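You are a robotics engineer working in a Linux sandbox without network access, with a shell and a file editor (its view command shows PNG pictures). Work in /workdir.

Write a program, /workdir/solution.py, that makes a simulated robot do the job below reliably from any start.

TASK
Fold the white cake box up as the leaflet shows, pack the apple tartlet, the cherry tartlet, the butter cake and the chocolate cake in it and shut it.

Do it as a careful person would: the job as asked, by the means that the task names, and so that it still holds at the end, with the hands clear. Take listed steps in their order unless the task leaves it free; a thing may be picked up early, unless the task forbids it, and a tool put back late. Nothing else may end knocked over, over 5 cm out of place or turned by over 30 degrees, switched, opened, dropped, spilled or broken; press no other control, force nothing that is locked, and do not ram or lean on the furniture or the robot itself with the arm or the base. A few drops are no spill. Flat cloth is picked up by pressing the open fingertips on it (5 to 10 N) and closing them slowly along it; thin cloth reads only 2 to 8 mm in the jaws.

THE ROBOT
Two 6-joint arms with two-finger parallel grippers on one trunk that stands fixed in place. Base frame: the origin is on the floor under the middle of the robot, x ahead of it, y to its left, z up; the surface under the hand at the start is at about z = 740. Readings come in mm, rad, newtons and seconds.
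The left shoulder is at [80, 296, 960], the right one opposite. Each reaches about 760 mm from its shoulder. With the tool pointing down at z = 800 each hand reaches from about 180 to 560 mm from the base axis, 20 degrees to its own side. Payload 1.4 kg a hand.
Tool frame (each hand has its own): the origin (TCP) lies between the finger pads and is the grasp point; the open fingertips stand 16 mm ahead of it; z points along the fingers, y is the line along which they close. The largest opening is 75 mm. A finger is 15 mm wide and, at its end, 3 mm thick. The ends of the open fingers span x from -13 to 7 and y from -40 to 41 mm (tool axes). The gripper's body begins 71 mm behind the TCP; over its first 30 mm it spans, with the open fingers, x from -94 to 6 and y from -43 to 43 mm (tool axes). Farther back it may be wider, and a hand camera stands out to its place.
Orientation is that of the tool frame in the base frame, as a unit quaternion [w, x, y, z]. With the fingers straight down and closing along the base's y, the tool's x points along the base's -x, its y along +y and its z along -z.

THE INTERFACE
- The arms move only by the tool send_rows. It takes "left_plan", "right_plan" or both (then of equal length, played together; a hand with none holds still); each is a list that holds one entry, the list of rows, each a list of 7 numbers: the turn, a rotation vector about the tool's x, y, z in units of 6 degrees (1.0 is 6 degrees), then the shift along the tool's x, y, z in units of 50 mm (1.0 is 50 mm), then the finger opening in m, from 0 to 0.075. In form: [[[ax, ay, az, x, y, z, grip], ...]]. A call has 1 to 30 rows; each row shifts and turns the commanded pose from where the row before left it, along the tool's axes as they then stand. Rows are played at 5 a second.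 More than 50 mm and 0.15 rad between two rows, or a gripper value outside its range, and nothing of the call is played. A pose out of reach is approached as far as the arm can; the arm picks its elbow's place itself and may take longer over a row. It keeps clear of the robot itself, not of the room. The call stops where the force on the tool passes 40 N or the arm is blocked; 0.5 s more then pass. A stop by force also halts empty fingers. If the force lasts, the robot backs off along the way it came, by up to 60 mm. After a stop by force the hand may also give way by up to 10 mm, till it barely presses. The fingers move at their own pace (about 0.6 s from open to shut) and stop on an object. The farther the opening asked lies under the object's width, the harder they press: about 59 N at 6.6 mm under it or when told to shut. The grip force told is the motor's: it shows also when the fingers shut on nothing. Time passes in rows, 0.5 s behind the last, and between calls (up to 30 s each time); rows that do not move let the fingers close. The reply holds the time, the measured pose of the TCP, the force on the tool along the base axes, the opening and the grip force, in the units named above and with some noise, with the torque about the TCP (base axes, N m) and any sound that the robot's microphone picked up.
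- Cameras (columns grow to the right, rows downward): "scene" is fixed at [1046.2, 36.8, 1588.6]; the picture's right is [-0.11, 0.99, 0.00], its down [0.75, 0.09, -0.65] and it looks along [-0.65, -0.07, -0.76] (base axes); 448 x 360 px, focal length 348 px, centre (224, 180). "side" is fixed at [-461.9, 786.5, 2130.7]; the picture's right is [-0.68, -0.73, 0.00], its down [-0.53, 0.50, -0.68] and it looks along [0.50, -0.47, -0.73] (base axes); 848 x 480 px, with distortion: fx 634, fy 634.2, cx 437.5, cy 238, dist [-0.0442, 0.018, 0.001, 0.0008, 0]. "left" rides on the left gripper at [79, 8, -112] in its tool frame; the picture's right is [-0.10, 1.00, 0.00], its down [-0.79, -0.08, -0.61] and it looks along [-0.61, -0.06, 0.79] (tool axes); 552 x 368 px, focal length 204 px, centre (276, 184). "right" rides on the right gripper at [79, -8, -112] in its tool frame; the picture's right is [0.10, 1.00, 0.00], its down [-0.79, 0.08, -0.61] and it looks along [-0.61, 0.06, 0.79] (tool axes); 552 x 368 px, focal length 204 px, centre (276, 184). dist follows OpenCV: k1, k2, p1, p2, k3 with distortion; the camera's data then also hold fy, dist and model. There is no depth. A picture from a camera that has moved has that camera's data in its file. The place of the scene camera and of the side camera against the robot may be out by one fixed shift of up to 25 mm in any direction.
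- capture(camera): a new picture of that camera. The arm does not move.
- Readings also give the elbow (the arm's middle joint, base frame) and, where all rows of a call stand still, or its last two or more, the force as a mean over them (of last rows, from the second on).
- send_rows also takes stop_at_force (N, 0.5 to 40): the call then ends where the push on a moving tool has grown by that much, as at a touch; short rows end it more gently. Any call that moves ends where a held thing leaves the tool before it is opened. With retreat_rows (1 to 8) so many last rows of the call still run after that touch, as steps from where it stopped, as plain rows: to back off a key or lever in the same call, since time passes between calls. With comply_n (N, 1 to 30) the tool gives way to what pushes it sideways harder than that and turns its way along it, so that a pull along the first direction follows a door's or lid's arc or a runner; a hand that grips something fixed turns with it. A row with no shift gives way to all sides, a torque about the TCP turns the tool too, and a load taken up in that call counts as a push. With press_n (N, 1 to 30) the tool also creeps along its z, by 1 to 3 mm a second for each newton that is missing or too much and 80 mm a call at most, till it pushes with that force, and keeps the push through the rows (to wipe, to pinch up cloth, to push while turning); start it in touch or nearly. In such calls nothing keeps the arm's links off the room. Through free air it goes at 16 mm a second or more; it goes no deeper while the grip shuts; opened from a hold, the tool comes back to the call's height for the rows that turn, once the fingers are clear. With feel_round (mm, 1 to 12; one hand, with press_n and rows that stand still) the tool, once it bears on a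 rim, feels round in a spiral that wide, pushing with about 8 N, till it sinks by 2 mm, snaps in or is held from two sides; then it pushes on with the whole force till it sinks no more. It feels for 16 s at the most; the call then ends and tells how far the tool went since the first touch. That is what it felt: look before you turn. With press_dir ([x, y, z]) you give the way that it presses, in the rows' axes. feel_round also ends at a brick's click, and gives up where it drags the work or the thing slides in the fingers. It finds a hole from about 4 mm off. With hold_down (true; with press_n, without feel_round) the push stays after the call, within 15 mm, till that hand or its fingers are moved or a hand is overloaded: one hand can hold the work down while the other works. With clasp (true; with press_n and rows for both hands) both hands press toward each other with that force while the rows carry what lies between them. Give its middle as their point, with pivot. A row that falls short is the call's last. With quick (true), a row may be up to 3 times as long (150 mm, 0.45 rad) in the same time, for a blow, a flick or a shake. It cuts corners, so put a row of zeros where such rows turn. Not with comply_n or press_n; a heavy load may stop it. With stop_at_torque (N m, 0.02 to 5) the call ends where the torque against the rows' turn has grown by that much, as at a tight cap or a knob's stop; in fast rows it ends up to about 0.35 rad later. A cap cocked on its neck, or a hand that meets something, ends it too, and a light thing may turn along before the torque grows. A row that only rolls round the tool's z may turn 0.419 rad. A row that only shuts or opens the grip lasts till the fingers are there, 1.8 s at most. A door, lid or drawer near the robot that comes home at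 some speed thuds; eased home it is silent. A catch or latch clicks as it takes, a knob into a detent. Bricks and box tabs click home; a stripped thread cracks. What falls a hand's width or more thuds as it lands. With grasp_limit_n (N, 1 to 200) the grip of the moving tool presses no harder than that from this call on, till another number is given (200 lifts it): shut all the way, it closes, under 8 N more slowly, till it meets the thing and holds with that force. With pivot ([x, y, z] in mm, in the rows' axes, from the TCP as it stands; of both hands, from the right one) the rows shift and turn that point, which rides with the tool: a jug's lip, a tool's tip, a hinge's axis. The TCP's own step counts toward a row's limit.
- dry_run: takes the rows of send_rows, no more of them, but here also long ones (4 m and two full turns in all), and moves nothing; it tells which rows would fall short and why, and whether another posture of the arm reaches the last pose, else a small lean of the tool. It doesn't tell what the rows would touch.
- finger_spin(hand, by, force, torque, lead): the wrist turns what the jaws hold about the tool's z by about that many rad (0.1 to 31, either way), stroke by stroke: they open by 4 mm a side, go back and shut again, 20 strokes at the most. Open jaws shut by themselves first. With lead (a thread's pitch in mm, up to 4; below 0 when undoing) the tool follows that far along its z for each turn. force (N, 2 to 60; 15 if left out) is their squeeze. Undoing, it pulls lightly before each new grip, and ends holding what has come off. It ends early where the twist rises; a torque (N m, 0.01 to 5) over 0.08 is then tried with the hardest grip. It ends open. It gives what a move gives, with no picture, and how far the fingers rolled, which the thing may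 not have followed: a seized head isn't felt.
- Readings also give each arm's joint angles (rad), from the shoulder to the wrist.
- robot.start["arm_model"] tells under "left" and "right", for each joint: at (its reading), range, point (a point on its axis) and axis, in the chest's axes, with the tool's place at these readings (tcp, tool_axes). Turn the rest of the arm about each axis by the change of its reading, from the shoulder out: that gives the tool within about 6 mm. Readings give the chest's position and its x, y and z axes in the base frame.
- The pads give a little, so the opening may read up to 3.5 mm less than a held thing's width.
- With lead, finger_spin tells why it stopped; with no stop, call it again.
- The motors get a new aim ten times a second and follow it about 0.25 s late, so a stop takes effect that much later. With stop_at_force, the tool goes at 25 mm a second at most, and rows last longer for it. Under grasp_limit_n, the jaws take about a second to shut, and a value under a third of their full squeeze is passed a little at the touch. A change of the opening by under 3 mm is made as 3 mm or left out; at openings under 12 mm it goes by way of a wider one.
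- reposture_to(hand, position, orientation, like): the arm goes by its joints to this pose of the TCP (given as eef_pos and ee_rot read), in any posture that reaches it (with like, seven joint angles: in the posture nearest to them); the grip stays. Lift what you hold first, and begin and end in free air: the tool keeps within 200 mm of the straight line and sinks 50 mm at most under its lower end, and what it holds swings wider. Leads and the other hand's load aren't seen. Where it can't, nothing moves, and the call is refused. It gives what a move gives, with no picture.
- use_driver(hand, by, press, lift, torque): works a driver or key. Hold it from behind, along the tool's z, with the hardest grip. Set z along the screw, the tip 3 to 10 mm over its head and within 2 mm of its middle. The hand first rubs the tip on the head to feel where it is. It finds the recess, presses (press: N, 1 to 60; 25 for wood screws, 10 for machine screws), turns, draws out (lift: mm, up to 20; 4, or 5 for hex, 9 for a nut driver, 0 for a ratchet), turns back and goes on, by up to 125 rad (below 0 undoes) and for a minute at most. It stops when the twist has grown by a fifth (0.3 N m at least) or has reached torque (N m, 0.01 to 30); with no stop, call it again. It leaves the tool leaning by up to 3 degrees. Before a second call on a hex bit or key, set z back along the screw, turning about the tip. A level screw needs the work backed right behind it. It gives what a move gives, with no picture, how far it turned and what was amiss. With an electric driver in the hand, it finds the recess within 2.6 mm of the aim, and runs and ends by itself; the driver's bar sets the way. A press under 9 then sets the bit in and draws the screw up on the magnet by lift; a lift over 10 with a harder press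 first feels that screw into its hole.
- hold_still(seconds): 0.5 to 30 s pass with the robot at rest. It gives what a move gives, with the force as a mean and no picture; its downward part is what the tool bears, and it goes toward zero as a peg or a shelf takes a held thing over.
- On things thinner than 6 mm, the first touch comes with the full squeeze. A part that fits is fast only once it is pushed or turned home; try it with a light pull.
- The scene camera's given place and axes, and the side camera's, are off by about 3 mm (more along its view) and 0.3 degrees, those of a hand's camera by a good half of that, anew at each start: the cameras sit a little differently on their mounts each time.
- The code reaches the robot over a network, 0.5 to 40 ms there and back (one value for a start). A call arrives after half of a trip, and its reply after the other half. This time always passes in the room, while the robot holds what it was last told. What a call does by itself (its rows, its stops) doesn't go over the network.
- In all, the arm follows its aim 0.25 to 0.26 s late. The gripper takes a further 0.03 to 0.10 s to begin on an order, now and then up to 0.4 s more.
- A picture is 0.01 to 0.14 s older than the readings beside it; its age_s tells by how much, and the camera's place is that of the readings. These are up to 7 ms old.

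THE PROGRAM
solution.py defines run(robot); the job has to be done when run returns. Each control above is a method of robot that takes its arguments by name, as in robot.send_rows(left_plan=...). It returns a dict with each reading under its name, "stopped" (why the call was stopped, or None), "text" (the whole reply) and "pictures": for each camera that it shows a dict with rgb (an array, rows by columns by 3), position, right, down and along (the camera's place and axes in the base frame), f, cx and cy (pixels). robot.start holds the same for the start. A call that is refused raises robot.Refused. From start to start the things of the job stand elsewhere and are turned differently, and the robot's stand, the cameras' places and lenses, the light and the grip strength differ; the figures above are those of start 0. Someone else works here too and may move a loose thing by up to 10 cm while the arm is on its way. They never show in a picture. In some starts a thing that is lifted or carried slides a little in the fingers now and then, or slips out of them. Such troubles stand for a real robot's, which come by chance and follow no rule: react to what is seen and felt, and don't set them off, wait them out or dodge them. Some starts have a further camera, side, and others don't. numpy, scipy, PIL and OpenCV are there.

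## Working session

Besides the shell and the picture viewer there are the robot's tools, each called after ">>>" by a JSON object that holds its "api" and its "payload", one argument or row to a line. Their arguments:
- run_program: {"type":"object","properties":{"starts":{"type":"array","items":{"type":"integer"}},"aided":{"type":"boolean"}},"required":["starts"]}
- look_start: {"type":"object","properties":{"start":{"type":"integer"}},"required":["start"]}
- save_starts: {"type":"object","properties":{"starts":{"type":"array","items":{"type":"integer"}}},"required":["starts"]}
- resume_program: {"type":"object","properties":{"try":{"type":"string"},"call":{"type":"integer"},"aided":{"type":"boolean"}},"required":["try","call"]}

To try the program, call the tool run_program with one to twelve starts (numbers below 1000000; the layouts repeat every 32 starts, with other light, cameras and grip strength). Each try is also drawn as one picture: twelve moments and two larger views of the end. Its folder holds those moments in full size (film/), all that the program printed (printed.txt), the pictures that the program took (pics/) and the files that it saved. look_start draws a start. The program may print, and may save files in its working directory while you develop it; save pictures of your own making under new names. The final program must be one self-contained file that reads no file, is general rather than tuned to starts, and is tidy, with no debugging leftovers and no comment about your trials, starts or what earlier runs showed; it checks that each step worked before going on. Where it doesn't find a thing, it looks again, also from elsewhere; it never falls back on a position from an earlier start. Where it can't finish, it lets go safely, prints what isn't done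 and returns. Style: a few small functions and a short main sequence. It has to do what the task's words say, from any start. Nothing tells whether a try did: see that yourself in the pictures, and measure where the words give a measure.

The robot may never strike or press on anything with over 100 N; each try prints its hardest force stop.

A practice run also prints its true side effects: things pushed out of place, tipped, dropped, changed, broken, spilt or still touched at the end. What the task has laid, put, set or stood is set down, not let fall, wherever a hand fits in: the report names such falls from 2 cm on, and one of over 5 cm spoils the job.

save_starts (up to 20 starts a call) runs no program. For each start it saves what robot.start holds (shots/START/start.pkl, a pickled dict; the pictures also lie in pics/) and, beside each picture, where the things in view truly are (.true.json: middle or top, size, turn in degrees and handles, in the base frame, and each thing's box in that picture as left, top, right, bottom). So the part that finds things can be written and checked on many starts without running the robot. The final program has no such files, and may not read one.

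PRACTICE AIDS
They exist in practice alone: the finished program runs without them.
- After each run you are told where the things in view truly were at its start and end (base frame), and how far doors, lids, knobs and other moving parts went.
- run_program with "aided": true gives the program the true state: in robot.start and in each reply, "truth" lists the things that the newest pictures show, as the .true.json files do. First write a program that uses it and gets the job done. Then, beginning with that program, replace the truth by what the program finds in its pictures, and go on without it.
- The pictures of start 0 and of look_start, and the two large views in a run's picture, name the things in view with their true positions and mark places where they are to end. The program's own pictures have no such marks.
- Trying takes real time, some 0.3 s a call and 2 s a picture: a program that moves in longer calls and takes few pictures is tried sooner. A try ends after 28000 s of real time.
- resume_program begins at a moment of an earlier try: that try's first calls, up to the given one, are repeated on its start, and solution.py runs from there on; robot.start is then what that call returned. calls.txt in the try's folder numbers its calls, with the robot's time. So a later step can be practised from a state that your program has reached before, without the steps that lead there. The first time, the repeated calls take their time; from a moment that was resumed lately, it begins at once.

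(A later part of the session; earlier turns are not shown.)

```bash
cd /workdir; for s in 885 1127 901 1092; do echo == $s; awk '/STEP shut/{c++} c==1' runs/059_start$s/log.txt | sed -n '/cupped/,/home/p' | sed -E 's/ oF \[[^]]*\]//; s/ (fro|inn|top|lbe|lfe|ls|rbe|rfe|rs|lw|rw)=[-0-9.]+//g; s/ w [0-9.]+ [-0-9.]+//' | cut -c1-200; done
```

```text
== 885
 563 cupped off [-7.3 -1.   1. ] [-0.   1.2 -0.4] F [-0.   0.9  1.8] | [442.  14. 741.   0.   0.] bac=90.5 fla=60.3 lid=55.8
  look566 226 229 233 [ 1.7  1.   0.6 -0.1 -0.1  0.4] rs:97~1/92 lw:104~1/95 fla:60~2/60 lid:56~1/56 
 568 touch off [-1.8  1.1  2.8] [ 0.4 -0.4 -0.1] F [ 0.2 -0.4  1.2] | [442.  14. 741.   0.   0.] bac=90.5 fla=60.3 lid=55.8
 570 flap [0. 0. 0.] off [-2.8  1.   2.6] [ 0.1 -0.1 -0.1] F [ 0.8 -2.4  0.9] | [442.  14. 741.   0.   0.] bac=90.2 fla=63.3 lid=57.0
 572 flap [ 0.  -0.1 -0.3] off [-3.1 -0.5 -0.9] [-0.5 -0.1 -0.1] F [ 1.  -2.2  0.8] | [442.  14. 741.   0.   0.] bac=90.4 fla=73.2 lid=59.4
 574 flap [ 0.  -0.  -0.2] off [-3.5  0.3 -1.7] [-0.4  0.  -0.1] F [ 1.1 -2.2  1.8] | [442.  14. 741.   0.   0.] bac=90.5 fla=85.2 lid=60.6
 576 flap [ 0.  -0.1  0. ] off [-4.2  2.2 -0.3] [-0.4  0.1  0.2] F [ 0.  -2.1  1.8] | [442.  14. 741.   0.   0.] bac=89.4 fla=95.3 lid=63.9
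 578 flap [ 0.  -0.3  0.1] off [-1.9  2.8  3.7] [ 0.3 -0.7  0.1] F [-1.7 -6.   2.5] | [442.  14. 741.   0.   0.] bac=84.8 fla=92.9 lid=73.2
 580 flap [ 0.  -0.6 -0.3] off [-0.9  5.4 11.9] [ 1.1 -0.5  0. ] F [-0.5 -6.2  4.3] | [442.  17. 741.   0.   0.] bac=85.9 fla=72.1 lid=80.0
 582 flap [ 0.  -1.3 -1.6] off [-0.8  6.7 30.5] [ 3.6 -0.4  0.8] F [-3.  -9.7 11.9] | [442.  17. 741.   0.   0.] bac=85.8 fla=71.8 lid=80.1
  look583 124 156 185 [ 0.6  3.9 -0.1  0.1 -0.   0.2] lbe:94~1/89 fla:101~7/72 lid:79~1/80 
 585 flap [ 0.  -0.6 -2.3] off [-0.1  4.  31.4] [ 3.8 -0.4  0.7] F [ -1.5 -13.2  12.7] | [442.  17. 741.   0.   0.] bac=85.8 fla=71.3 lid=80.2
  look586 116 142 162 [ 0.1  1.8 -0.5  0.1  0.  -0. ] lbe:94~1/89 fla:101~8/71 lid:80~1/80 
 588 flap [ 0.   0.1 -3. ] off [ 1.4  5.1 12.3] [ 2.3 -0.8  0.4] F [ 1.1 -6.5  4.4] | [443.  23. 741.   1.   0.] bac=86.9 fla=33.8 lid=88.8
  look589 109 115 138 [-2.2  7.5  0.6  0.  -0.1  0.3] lbe:94~1/89 fla:35~2/34 lid:88~1/89 
 591 out off [-1.7  4.6  5. ] [0.9 0.  0.2] F [ 1.9 -0.7 -0.8] | [443.  25. 741.   1.   0.] bac=88.6 fla=33.4 lid=87.5
 594 home off [-3.6 -0.7 -0.5] [-1.2 -0.3 -0.3] F [-2.3 -1.7 15.5] | [443.  25. 741.   1.   0.] bac=87.2 fla=-4.7 lid=91.8
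== 1127
 635 cupped off [ 1.9 -1.4  1.8] [ 0.1 -0.4 -0.1] F [0.3 0.3 2.6] | [456.  -3. 741.  -1.   0.] bac=90.5 fla=59.7 lid=56.2
  look638 225 231 245 [ 2.9 -5.4 -1.9  0.1  0.1 -0. ] lw:103~1/93 fla:58~2/60 lid:52~1/52 
 640 touch off [-1.4 -0.2 -0.2] [ 0.   0.1 -0.2] F [1.  0.7 0.2] | [455. -10. 741.  -1.   0.] bac=90.0 fla=59.7 lid=52.4
 642 flap [0. 0. 0.] off [-2.8 -0.7 -2.4] [-0.1  0.4 -0.2] F [-0.3 -0.5  1.1] | [455. -12. 741.  -1.   0.] bac=90.5 fla=61.2 lid=56.6
 644 flap [0.  0.1 0.3] off [-3.  -0.8 -2.5] [-0.1  0.5 -0.2] F [ 0.  -1.1  2.3] | [455. -12. 741.  -1.   0.] bac=90.2 fla=71.5 lid=59.3
 646 flap [0.  0.2 0.5] off [-3.5 -0.9 -3.1] [-0.1  0.7 -0.4] F [-0.4 -3.3  1.6] | [454. -12. 741.  -1.   0.] bac=89.6 fla=82.2 lid=62.5
 648 flap [0.  0.3 0.9] off [-2.4  1.1 -1.3] [0.2 0.3 0. ] F [-0.2 -4.2  1.9] | [454. -12. 741.  -1.   0.] bac=87.6 fla=94.5 lid=66.9
 650 flap [0.  0.1 1. ] off [0.  1.7 3.7] [ 0.7 -0.2 -0. ] F [-1.3 -6.3  2.3] | [454. -11. 741.  -1.   0.] bac=84.8 fla=94.7 lid=73.4
 652 flap [ 0.  -0.1  0.6] off [ 1.  15.6  9.8] [ 3.2 -1.2  1.2] F [ 0.2 -0.3  1.2] | [454.  -9. 741.  -1.   0.] bac=90.5 fla=60.0 lid=80.7
 654 flap [ 0.  -1.9 -0.4] off [-1.5 18.  15.9] [ 3.4 -0.7  1.5] F [ 0.2 -0.9  2.7] | [453. -15. 741.  -2.   0.] bac=90.5 fla=36.9 lid=85.5
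  look655 109 131 194 [ 2.1 -4.6 -1.7  0.1  0.  -0.3] fla:27~3/37 lid:90~1/86 
 657 out off [-1.2  3.5  3.7] [1.4 0.2 0.2] F [ 2.3  0.6 -0.2] | [453. -17. 741.  -2.   0.] bac=90.5 fla=34.8 lid=85.7
 660 home off [ 1.  -1.7 -0.6] [-0.9 -0.3 -0.2] F [-1.4 -0.  13.2] | [453. -17. 741.  -2.   0.] bac=88.8 lid=89.9
== 901
 629 cupped off [ 1.4 -1.8  0.6] [-0.2 -0.1  0.4] F [1.  0.3 3.2] | [467. -10. 741.  -1.   0.] bac=90.5 fla=58.7 lid=57.3
  look632 260 262 276 [ 1.8 -2.7 -0.4 -0.  -0.1  0.3] rw:102~1/94 lw:104~1/92 fla:59~2/59 lid:59~1/57 
 634 touch off [-0.4 -0.3  2.1] [ 0.3  0.1 -0. ] F [ 0.7 -0.2 -0.3] | [467. -10. 741.  -1.   0.] bac=90.5 fla=58.7 lid=57.2
 636 flap [0. 0. 0.] off [-1.2 -0.6  1.7] [ 0.4  0.1 -0. ] F [ 0.4 -0.6  2.4] | [467. -11. 741.  -1.   0.] bac=90.5 fla=62.8 lid=57.9
 638 flap [ 0.   0.1 -0.2] off [-1.8 -0.  -1.2] [ 0.2  0.7 -0.2] F [-0.3 -1.5  1.9] | [466. -10. 741.  -1.   0.] bac=89.2 fla=73.4 lid=61.1
 640 flap [ 0.   0.1 -0.1] off [-1.9  0.8 -0.4] [ 0.3  0.2 -0.1] F [ 0.2 -2.6  1.3] | [466. -10. 741.  -1.   0.] bac=88.5 fla=81.9 lid=62.4
 642 flap [ 0. -0. -0.] off [-2.1  2.6 -1.2] [0.6 0.3 0.1] F [ 0.4 -3.2  1. ] | [466. -10. 741.  -1.   0.] bac=88.2 fla=94.5 lid=63.7
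 644 flap [ 0.  -0.3  0.1] off [-1.4  3.4  0.9] [ 0.9 -0.1  0.5] F [-1.8 -4.4  1.3] | [466. -10. 741.  -1.   0.] bac=84.8 fla=97.0 lid=70.9
 646 flap [ 0.  -0.7  0. ] off [-0.7  3.7  5.3] [ 0.9 -0.1  0.4] F [-1.  -5.   1.3] | [466.  -9. 741.  -1.   0.] bac=85.9 fla=92.3 lid=80.0
 648 flap [ 0.  -1.1 -0.6] off [-0.1  3.5  7.7] [ 1.  -0.5  0.7] F [-1.9 -4.1  2. ] | [466.  -7. 741.  -1.   0.] bac=86.9 fla=90.2 lid=88.0
  look649 129 146 161 [-1.5  8.2  1.2  0.  -0.1  0.4] rfe:94~1/90 fla:102~8/90 lid:88~1/88 
 651 out off [-1.5  0.5  1.9] [0.6 0.3 0.1] F [ 1.8  0.8 -0.6] | [465.  -4. 741.  -1.   0.] bac=87.2 fla=87.6 lid=91.8
 654 home off [-5.7 -5.7 -4.8] [-2.4  1.5 -0.2] F [-2.4 -1.7 14.2] | [465.  -4. 741.  -1.   0.] bac=87.4 fla=84.8 lid=94.0
== 1092
 653 cupped off [1.1 0.1 1.7] [ 0.2 -0.1 -0.2] F [-0.8  0.6  1.9] | [457.  -2. 741.   0.   0.] bac=90.5 fla=60.7 lid=54.4
  look656 189 205 205 [ 0.3  2.4  0.5 -0.  -0.   0.3] fla:60~2/61 lid:55~1/54 
 658 touch off [-0.4 -0.8  0.6] [-0.1  0.  -0. ] F [ 0.4 -0.2  1.2] | [457.  -2. 741.   0.   0.] bac=90.5 fla=60.7 lid=54.4
 660 flap [0. 0. 0.] off [-0.8 -2.8 -0.2] [-0.2  0.2 -0.2] F [-0.2 -1.1  1.1] | [457.  -3. 741.   0.   0.] bac=90.5 fla=62.9 lid=55.8
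 662 flap [0.  0.3 0. ] off [-1.4 -1.3 -2.3] [-0.4  0.5 -0.3] F [-0.6 -1.2  0.9] | [457.  -3. 741.   0.   0.] bac=90.5 fla=76.0 lid=58.3
 664 flap [0.  0.5 0.3] off [-1.7 -0.5 -3.2] [-0.4  0.6 -0.2] F [ 0.6 -2.2 -0.3] | [457.  -3. 741.   0.   0.] bac=90.5 fla=87.8 lid=60.0
 666 flap [0.  0.5 0.6] off [-2.2  1.6 -1.5] [0.1 0.1 0. ] F [ 2.4 -3.1  1. ] | [457.  -3. 741.   0.   0.] bac=90.5 fla=101.9 lid=61.6
 668 flap [0.  0.3 0.8] off [-2.2  3.2  2.1] [0.4 0.  0.1] F [-0.  -3.7  0.6] | [457.  -3. 741.   0.   0.] bac=90.4 fla=114.5 lid=63.4
 670 flap [ 0.  -0.   0.6] off [-3.   7.2 -0.2] [0.5 0.1 1. ] F [ 0.5 -3.4 -0.4] | [457.  -3. 741.   0.   0.] bac=90.5 fla=124.4 lid=70.7
 672 flap [ 0.  -0.8  0.6] off [-2.8  7.3  5.8] [ 1.  -0.   0.8] F [-0.3 -2.   1. ] | [457.  -3. 741.   0.   0.] bac=90.5 fla=126.7 lid=78.0
  look673 91 102 147 [ 0.2 -0.  -0.8  0.1 -0.   0.3] fla:102~8/127 lid:82~1/78 
 675 out off [0.1 1.4 3.8] [ 0.7  0.2 -0.1] F [-0.3  0.7  0. ] | [457. -10. 741.   0.   0.] bac=86.3 fla=91.8 lid=82.7
 678 home off [-2.  -7.3 -5.3] [-3.1  1.1 -0.9] F [-2.3 -2.5 15.2] | [457. -10. 741.   0.   0.] bac=88.6 fla=85.9 lid=93.1
```

```bash
cd /workdir; for d in runs/059_*; do echo $d $(awk '/STEP shut/{c++} c==1' $d/log.txt | grep '   more' | awk '{print $2}' | tr '\n' ' '); done; for d in runs/059_* runs/058_*; do echo $(basename $d) $(awk '/STEP shut/{c++} c==1' $d/log.txt | grep ' flap \[' | sed -E 's/.* off \[([^]]*)\].* F \[([^]]*)\].*bac=([0-9]+).* fla=([0-9]+).* lid=([0-9]+).*/\1 \2 \3 \4 \5/' | awk 'NR>=4{printf "| %.0f,%.0f F%.0f,%.0f b%s f%s l%s ", $2,$3,$5,$6,$7,$8,$9}'); done
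```

```text
runs/059_start1021 0.0 -0.5 -0.9 -0.9 -0.9
runs/059_start1054 -0.1 -0.2 -0.2 0.1 0.1
runs/059_start1059
runs/059_start1092 -0.8 -1.4 -2.0 -2.0 -1.9
runs/059_start1127 -0.3 -0.9 -1.3 -1.1 -0.8
runs/059_start416 -0.2 -0.3 -0.8 -0.5 -0.3
runs/059_start494 -0.2 -0.7 -1.7 -2.0 -2.0
runs/059_start663 0.1 -0.4 -0.7 -0.6 -0.4
runs/059_start885 -0.2 -1.3 -1.6 -1.7 -1.7
runs/059_start901 -0.2 -0.2 -0.1 0.6 1.1
runs/059_start943 -0.2 -0.5 -1.2 -1.6 -1.9
runs/059_start987 -0.6 -1.3 -1.8 -1.7 -1.5
059_start1021 | 3,1 F-4,3 b90 f100 l62 | 3,2 F-5,2 b88 f108 l65 | 5,1 F-3,0 b85 f111 l77 | 4,9 F-4,2 b86 f113 l83
059_start1054 | 2,-0 F-2,1 b90 f95 l60 | 6,3 F-3,2 b85 f97 l73 | 2,3 F-4,2 b87 f90 l75 | 3,6 F-3,3 b88 f94 l82
059_start1059
059_start1092 | 2,-2 F-3,1 b90 f101 l61 | 3,2 F-4,1 b90 f114 l63 | 7,-0 F-3,-0 b90 f124 l70 | 7,6 F-2,1 b90 f126 l78
059_start1127 | 1,-1 F-4,2 b87 f94 l66 | 2,4 F-6,2 b84 f94 l73 | 16,10 F-0,1 b90 f60 l80 | 18,16 F-1,3 b90 f36 l85
059_start416 | 4,1 F-4,2 b84 f97 l70 | 4,-0 F-6,2 b84 f111 l71 | 7,1 F-2,0 b85 f120 l77 | 7,7 F-4,2 b86 f122 l83
059_start494 | 2,-3 F-5,2 b88 f100 l64 | 2,-1 F-5,1 b85 f105 l71 | 2,2 F-6,1 b85 f106 l79 | 2,8 F-6,4 b86 f106 l85
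059_start663 | 2,-2 F-4,2 b85 f90 l68 | 4,1 F-5,2 b84 f97 l71 | 4,0 F-6,0 b85 f103 l79 | 2,7 F-4,2 b86 f90 l87
059_start885 | 2,-0 F-2,2 b89 f95 l63 | 3,4 F-6,2 b84 f92 l73 | 5,12 F-6,4 b85 f72 l80 | 7,30 F-10,12 b85 f71 l80 | 4,31 F-13,13 b85 f71 l80 | 5,12 F-6,4 b86 f33 l88
059_start901 | 3,-1 F-3,1 b88 f94 l63 | 3,1 F-4,1 b84 f97 l70 | 4,5 F-5,1 b85 f92 l80 | 4,8 F-4,2 b86 f90 l88
059_start943 | 3,1 F-4,1 b90 f102 l61 | 5,2 F-4,1 b89 f114 l62 | 7,4 F-5,1 b88 f121 l72 | 6,7 F-3,1 b89 f122 l79
059_start987 | 3,-0 F-5,2 b90 f99 l61 | 2,1 F-6,2 b89 f105 l64 | 3,0 F-4,-0 b90 f113 l71 | 4,6 F-4,1 b88 f118 l82
058_start416
058_start453 | 4,0 F-3,1 b90 f101 l61 | 5,1 F-4,1 b90 f110 l62 | 7,2 F-3,1 b90 f118 l70 | 8,6 F-3,1 b90 f121 l77
058_start494
058_start527 | 5,-1 F-4,1 b90 f100 l61 | 8,0 F-5,0 b89 f114 l62 | 8,2 F-3,0 b90 f117 l70 | 8,9 F-4,4 b90 f117 l76
058_start562 | 4,-0 F-3,1 b90 f100 l61 | 4,2 F-4,1 b89 f109 l63 | 4,1 F-3,1 b87 f109 l77 | 2,8 F-3,1 b87 f89 l89
058_start596 | 4,-1 F-2,2 b85 f94 l65 | 5,0 F-4,1 b84 f100 l70 | 6,2 F-4,0 b85 f104 l77 | 5,7 F-2,2 b86 f90 l88
058_start629 | 2,-2 F-4,1 b88 f99 l65 | 3,2 F-5,1 b84 f100 l72 | 1,2 F-6,1 b86 f102 l80 | 1,8 F-5,2 b87 f89 l89
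058_start663
058_start696 | 3,-1 F-3,2 b88 f95 l64 | 4,3 F-5,2 b84 f95 l72 | 4,5 F-4,2 b85 f89 l78 | 4,7 F-4,2 b86 f90 l88
058_start729 | 2,1 F-4,1 b88 f96 l64 | 2,3 F-5,1 b84 f97 l72 | 2,1 F-5,0 b85 f101 l80 | 3,10 F-6,5 b86 f102 l84
058_start764 | 2,1 F-3,1 b88 f88 l62 | 4,1 F-3,1 b87 f97 l67 | 4,7 F-5,3 b85 f83 l78 | 0,6 F-5,2 b90 f95 l73 | 3,7 F-5,2 b86 f108 l84
058_start799 | 3,-2 F-2,1 b90 f95 l61 | 6,-0 F-4,1 b88 f106 l63 | 6,4 F-3,0 b85 f103 l75 | 4,8 F-3,2 b86 f101 l82
```

```bash
cd /workdir; cat tools/grips.py; python3 tools/grips.py 057 058 059; grep -E "round|gripped|lifted" runs/059_start1127/log.txt | sed -E 's/ oF .*//' | cut -c1-150
```

```text
import sys, glob, re
for d in sorted(g for n in sys.argv[1:] for g in glob.glob(f'/workdir/runs/{n}_*')):
    out = []
    for l in open(d + '/log.txt'):
        if l.startswith('plan pack') and 'lean' in l: out.append('|' + l.split()[2][0] + l.split()[-1][:-2])
        if m := re.search(r' (gripped|lifted|set) off.* w ([\d.]+) ([\d.]+) oF', l):
            if out and (m[1] != 'set' or float(m[2]) < 47 and float(m[2]) > 38 and len(out) and 'lifted' in last): out.append(f'{m[2]}/{m[3]}' if m[1] != 'lifted' else '')
            last = m[1]
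        if l.startswith('STOP') and out and last != 'set': out.append('S')
        if l.startswith('STEP shut'): break
    if out: print(d.split('/')[-1].replace('start', ''), ' '.join(filter(None, out)))
057_112 |l0 44.4/4.2 44.4/4.6 |l28 45.4/4.5 45.4/3.6 |r20 42.6/4.1 42.6/4.5 |r20 42.2/4.3 42.2/4.7
057_145 |l0 45.1/3.7 44.9/4.1 |l20 44.2/4.1 44.2/4.0 |r20 44.4/2.5 44.4/2.5 |r10 41.5/5.7 41.5/6.0
057_211 |l20 44.9/4.7 44.9/3.9 |l0 44.2/3.3 44.2/3.3 |r28 44.9/3.2 44.6/3.3 |r28 43.9/3.6 43.9/3.7
057_278 |l0 45.2/4.5 45.2/3.8 |l20 45.2/4.0 45.2/4.5 |r10 44.8/3.8 44.8/3.9 |r10 44.1/4.2 44.1/4.2
057_314 |l10 45.4/4.4 45.8/3.6 |l0 45.1/4.5 44.8/3.9 |r20 43.8/2.9 43.8/3.6 |r28 44.2/2.9 44.2/3.4
057_386 |l0 45.2/3.6 45.2/4.4 |l20 45.5/3.9 45.5/3.7 |r20 44.7/3.3 44.7/2.8 |r20 43.7/3.1 43.7/4.0
058_453 |l20 44.9/3.9 44.9/3.8 |l0 45.4/4.1 45.4/4.6 |r28 43.7/4.0 43.7/4.0 |l42 |r35 |r35 |r42 43.5/3.6 43.5/3.6
058_527 |l0 46.4/2.9 46.4/2.8 |l20 45.4/3.7 45.4/4.3 |r10 44.0/4.5 44.0/4.9 |r10 45.1/3.0 45.1/3.5 |r35 42.9/5.4 42.9/5.4
058_562 |l0 46.4/3.0 46.3/2.8 |l10 45.3/3.5 45.3/3.4 |r10 44.0/4.3 44.0/4.0 |r28 42.8/5.4 42.9/5.5
058_596 |l0 42.9/6.6 42.6/5.3 |l10 44.9/3.0 44.9/3.1 |r10 44.7/3.8 44.7/4.0 |r28 44.1/4.3 44.1/3.9
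058_629 |l28 46.4/2.6 46.4/2.7 |l0 45.1/3.3 45.1/3.2 |r20 42.1/6.5 42.2/6.8 |r10 44.8/2.7 44.8/3.5
058_696 |l0 44.2/3.6 44.2/3.4 |l20 44.9/3.5 44.9/3.7 |r20 44.6/3.7 44.6/3.7 |r28 44.2/4.4 44.2/4.3
058_729 |l0 45.2/3.9 45.2/3.8 |l20 45.2/3.8 45.2/4.0 |r10 44.9/3.2 44.9/3.0 |r10 43.7/3.3 43.7/3.1
058_764 |l0 44.5/5.0 44.5/4.8 |l20 46.2/2.5 46.2/2.9 |r20 44.5/3.7 44.5/3.6 |r20 44.9/3.4 44.9/3.1
058_799 |l0 44.8/4.0 44.8/3.3 |l10 44.9/3.4 44.9/3.5 |r20 44.8/2.9 44.8/3.6 |r20 43.8/4.0 43.7/3.6
059_1021 |l20 44.0/3.4 44.0/4.0 |l0 44.8/3.7 44.8/2.9 |r28 44.8/3.1 44.8/3.5 |r28 44.0/4.4 44.0/4.2
059_1054 |l0 45.6/4.3 45.4/2.9 |l20 45.2/3.2 45.2/3.3 |r10 44.2/4.5 44.2/4.2 |r10 45.0/3.9 45.2/3.4
059_1092 |l0 45.3/3.7 45.3/3.4 |l10 45.3/3.4 45.3/4.0 |r28 44.4/2.4 S |r10 43.5/2.8 43.5/2.8 |r20 43.5/2.6 43.5/3.3
059_1127 |l0 45.1/4.9 45.1/4.6 |l10 45.1/4.6 45.1/4.7 |r20 44.4/2.8 44.4/3.1 |r10 42.5/14.4 S |r20 S 42.2/2.7 42.2/1.8
059_416 |l0 44.8/3.2 45.0/3.0 |l10 45.1/3.3 45.1/3.2 |r20 43.5/4.1 43.7/4.6 |r20 44.5/3.4 44.5/3.0
059_494 |l0 45.0/3.9 45.0/3.6 |l20 45.4/4.8 45.3/3.9 |r10 44.5/2.9 44.5/2.8 |r10 43.4/3.6 43.4/3.7
059_663 |l0 45.3/4.3 45.3/4.3 |l20 45.3/3.7 45.3/4.3 |r20 44.4/4.0 44.4/3.7 |r20 44.9/3.2 44.9/3.9
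059_885 |l28 45.5/3.3 45.5/3.2 |l10 46.4/2.6 46.4/2.7 |r20 44.9/2.7 44.9/3.8 |r28 44.0/4.5 44.0/3.7
059_901 |l0 45.2/4.8 45.2/4.8 |l10 45.4/4.2 45.4/5.1 |r20 42.6/5.0 42.6/5.7 |r20 43.6/4.1 43.6/3.8
059_943 |l0 45.6/4.5 45.6/4.3 |l20 45.1/4.8 45.1/3.9 |r20 44.9/3.5 44.9/3.6 |r10 44.2/4.2 44.2/5.3
059_987 |l0 45.1/4.4 45.1/4.1 |r20 |r20 |l20 45.4/4.6 45.4/4.0 |r20 45.1/2.6 45.1/2.5 |r28 45.0/2.9 45.0/2.6
 489 round off [-1.8  0.8  0.9] [-0.5  0.   0.1] F [ 0.4 -0.2  1.1] w 74.7 0.0
 491 gripped off [-1.5  0.9  0.1] [-0.4 -0.1 -0. ] F [-1.  -0.2  2.1] w 45.1 4.9
 493 lifted off [ 0.1  1.  -0.6] [-0.5  0.  -0.1] F [-0.4  0.  -1.3] w 45.1 4.5
 506 round off [-2.8 -0.3  0.3] [-0.4  0.2 -0. ] F [-0.7  0.2 -0.1] w 75.1 0.2
 508 gripped off [-1.6  0.2 -0.4] [-0.3 -0.1  0.2] F [ 0.4 -0.1  1.4] w 45.1 4.6
 510 lifted off [-2.  -0.2 -1.7] [-0.5  0.3  0.1] F [ 0.6  1.5 -1.3] w 45.1 4.3
 526 round off [-1.5 -3.8 -0.1] [-0.1 -0.1 -0.6] F [ 0.3 -0.3  0.5] w 74.7 0.0
 528 gripped off [-0.1 -3.7 -1.4] [-0.1 -0.2 -0.7] F [-0.5 -1.1  0.5] w 44.4 2.8
 530 lifted off [-1.1 -6.6 -1.5] [-0.6  0.2 -0.7] F [ 0.3  1.2 -0.4] w 44.4 2.7
 543 round off [ 1.6 -3.   1.4] [ 0.3 -0.3 -1.2] F [-0.1  0.2  0.2] w 75.1 0.1
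 545 gripped off [ 1.5 -3.2 -0.8] [ 0.1 -0.2 -1.2] F [ 0.6  1.3 -0.2] w 42.5 14.4
 585 round off [-0.2 -0.  -3. ] [ 0.5 -0.2  0.1] F [-0.6 -2.   2.8] w 75.1 0.0
 588 gripped off [-0.8 -1.8  0.4] [-0.1  0.1  0. ] F [ 0.6  1.  -2. ] w 42.2 2.7
 590 lifted off [-1.7 -1.5  1. ] [ 0.  -0.1  0.2] F [-0.5 -0.6 -1. ] w 42.2 2.0
```

```bash
cd /workdir; grep -hE "STEP|SHORT|STOP|TROUBLE|plan " runs/059_start987/log.txt | cut -c1-170 | awk '/TROUBLE|SHORT|STOP/{print prev; print; prev=""; next}{prev=$0}' | grep . | head -50; echo; grep -hE "STEP|SHORT|STOP|TROUBLE|plan " runs/059_start416/log.txt | cut -c1-170 | awk '/TROUBLE|SHORT|STOP/{print prev; print; prev=""; next}{prev=$0}' | grep . | head -20; grep -h -i "short" runs/059_start987/calls.txt | head -3 | cut -c1-600
```

```text
plan bend the left side ('left', 1.0) ('right', np.float64(1.0))
SHORT row 13 (row 13: the arm would meet the robot's body; short by 7.0 mm
TROUBLE an arm was stopped
plan bend the left side ('left', 1.0) ('right', np.float64(1.0))
SHORT row 13 (row 13: the arm would meet the robot's body; short by 8.0 mm
TROUBLE an arm was stopped
plan bend the left side ('left', 1.0) ('right', np.float64(1.0))
SHORT row 13 (row 13: the arm would meet the robot's body; short by 9.0 mm
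TROUBLE an arm was stopped
plan bend the left side ('left', 1.0) ('right', np.float64(1.0))
SHORT row 13 (row 13: the arm would meet the robot's body; short by 9.0 mm
TROUBLE an arm was stopped
plan bend the left side ('left', 1.0) ('right', np.float64(1.0))
SHORT row 13 (row 13: the arm would meet the robot's body; short by 9.0 mm
TROUBLE an arm was stopped
plan pry up the right wing ('left', 4.8) ('right', np.float64(1.0))
TROUBLE only -0.8
plan pry up the right wing ('left', 4.8) ('right', np.float64(1.0))
TROUBLE only -0.6
plan pry up the right wing ('left', 4.8) ('right', np.float64(2.5))
TROUBLE only 0.3
plan pry up the right wing ('left', 4.8) ('right', np.float64(1.0))
TROUBLE only 4.8
plan pack right [297. 181. 766.] [-35. -28.  21.] lean 20.0
SHORT row 12 (row 12: the arm would meet the other arm; short by 4.0 mm
TROUBLE the right arm was stopped on its way
plan pack right [297. 180. 766.] [-35. -28.  21.] lean 20.0
SHORT row 5 (row 5: the arm would meet the other arm; short by 8.0 mm
TROUBLE the right arm was stopped on its way

plan bend the left side ('left', 3.0) ('right', np.float64(1.0))
SHORT row 12 (row 12: the arm would meet the other arm; short by 6.0 mm
TROUBLE the right arm was stopped on its way
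plan fold the left front ear ('left', np.float64(26.8)) ('right', np.float64(1.0))
TROUBLE only 61.0
plan fold the left back ear ('left', np.float64(26.8)) ('right', np.float64(2.9))
TROUBLE only 61.9
```

```bash
cd /workdir; cat tools/prys.py | head -20; python3 tools/prys.py 059 | cut -c1-200 | head -70
```

```text
import sys, glob, re
rows = []
for d in sorted(g for n in sys.argv[1:] for g in glob.glob(f'/workdir/runs/{n}_*')):
    L = open(d + '/log.txt').read().splitlines()
    for k, l in enumerate(L):
        if m := re.match(r"plan pry up the (\w+) (\w+) \('(\w+)', (?:np.float64\()?([\d.]+)", l):
            blk = L[k:k + 14]
            e, t = (next((x for x in blk if f' {w} off' in x), None) for w in ('edge', 'top'))
            if not e or not t: continue
            v = lambda x, key: [float(a) for a in re.search(key + r' \[([^\]]*)\]', x)[1].split()]
            tilt = v(t, r'\|')[4] if '| [' in t else -1
            rows.append((m[2], m[4], m[1][0] + m[3][0], d.split('start')[1], next(x.split()[1] for x in blk if 'felt' in x), v(e, 'off'), v(e, ' F'), tilt))
import collections
by = collections.defaultdict(list)
for r in rows: by[r[0], r[1]].append(r)
for key, rs in sorted(by.items()):
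    print(key, len(rs), 'slipped', sum(r[-1] < 25 for r in rs), [(r[3], r[2], r[4], r[5][2], abs(r[6][0]), r[-1]) for r in rs if r[-1] < 25])
import numpy as np
for ok in (True, False):
    a = np.array([(float(r[4]), abs(r[5][0]), r[5][2], abs(r[6][0]), r[6][2]) for r in rows if (r[-1] >= 25) == ok and abs(r[5][0]) < 12])
('side', '0.0') 13 slipped 4 [('1059', 'rl', '0.4', 2.1, 9.3, 2.0), ('1059', 'lr', '-2.2', -4.4, 2.5, 0.0), ('1059', 'lr', '-2.2', -4.4, 2.2, 0.0), ('1059', 'lr', '-1.7', -4.2, 1.7, 0.0)]
('side', '1.0') 2 slipped 0 []
('side', '10.5') 1 slipped 1 [('885', 'rr', '-2.1', 11.2, 1.6, 0.0)]
('side', '14.5') 1 slipped 0 []
('side', '2.0') 2 slipped 0 []
('side', '3.0') 1 slipped 0 []
('side', '3.8') 3 slipped 2 [('1059', 'lr', '-1.7', -5.5, 2.0, 0.0), ('1059', 'lr', '-1.8', -2.2, 2.5, 0.0)]
('side', '5.8') 4 slipped 2 [('1059', 'lr', '-0.7', -5.7, 2.7, 0.0), ('1127', 'rl', '-0.0', 1.2, 5.7, 2.0)]
('side', '6.8') 1 slipped 0 []
('side', '7.5') 2 slipped 0 []
('side', '8.5') 1 slipped 1 [('885', 'rr', '-2.1', 1.7, 5.8, 2.0)]
('wing', '3.8') 1 slipped 0 []
('wing', '4.8') 19 slipped 4 [('987', 'rl', '-1.8', 0.8, 6.6, 0.0), ('987', 'rl', '-1.1', 0.2, 7.8, 0.0), ('987', 'rl', '-1.6', 0.3, 7.8, 0.0), ('987', 'rl', '-1.3', 0.2, 7.7, 0.0)]
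('wing', '5.8') 2 slipped 0 []
('wing', '7.5') 3 slipped 0 []
('wing', '8.5') 2 slipped 0 []
True 44 [-1.3  3.4  1.1  7.3  4.1] [1.2 1.5 0.6 1.  2. ]
False 7 [-1.1  3.2  0.9  7.2  4.5] [0.9 1.  0.7 1.2 0.6]
```

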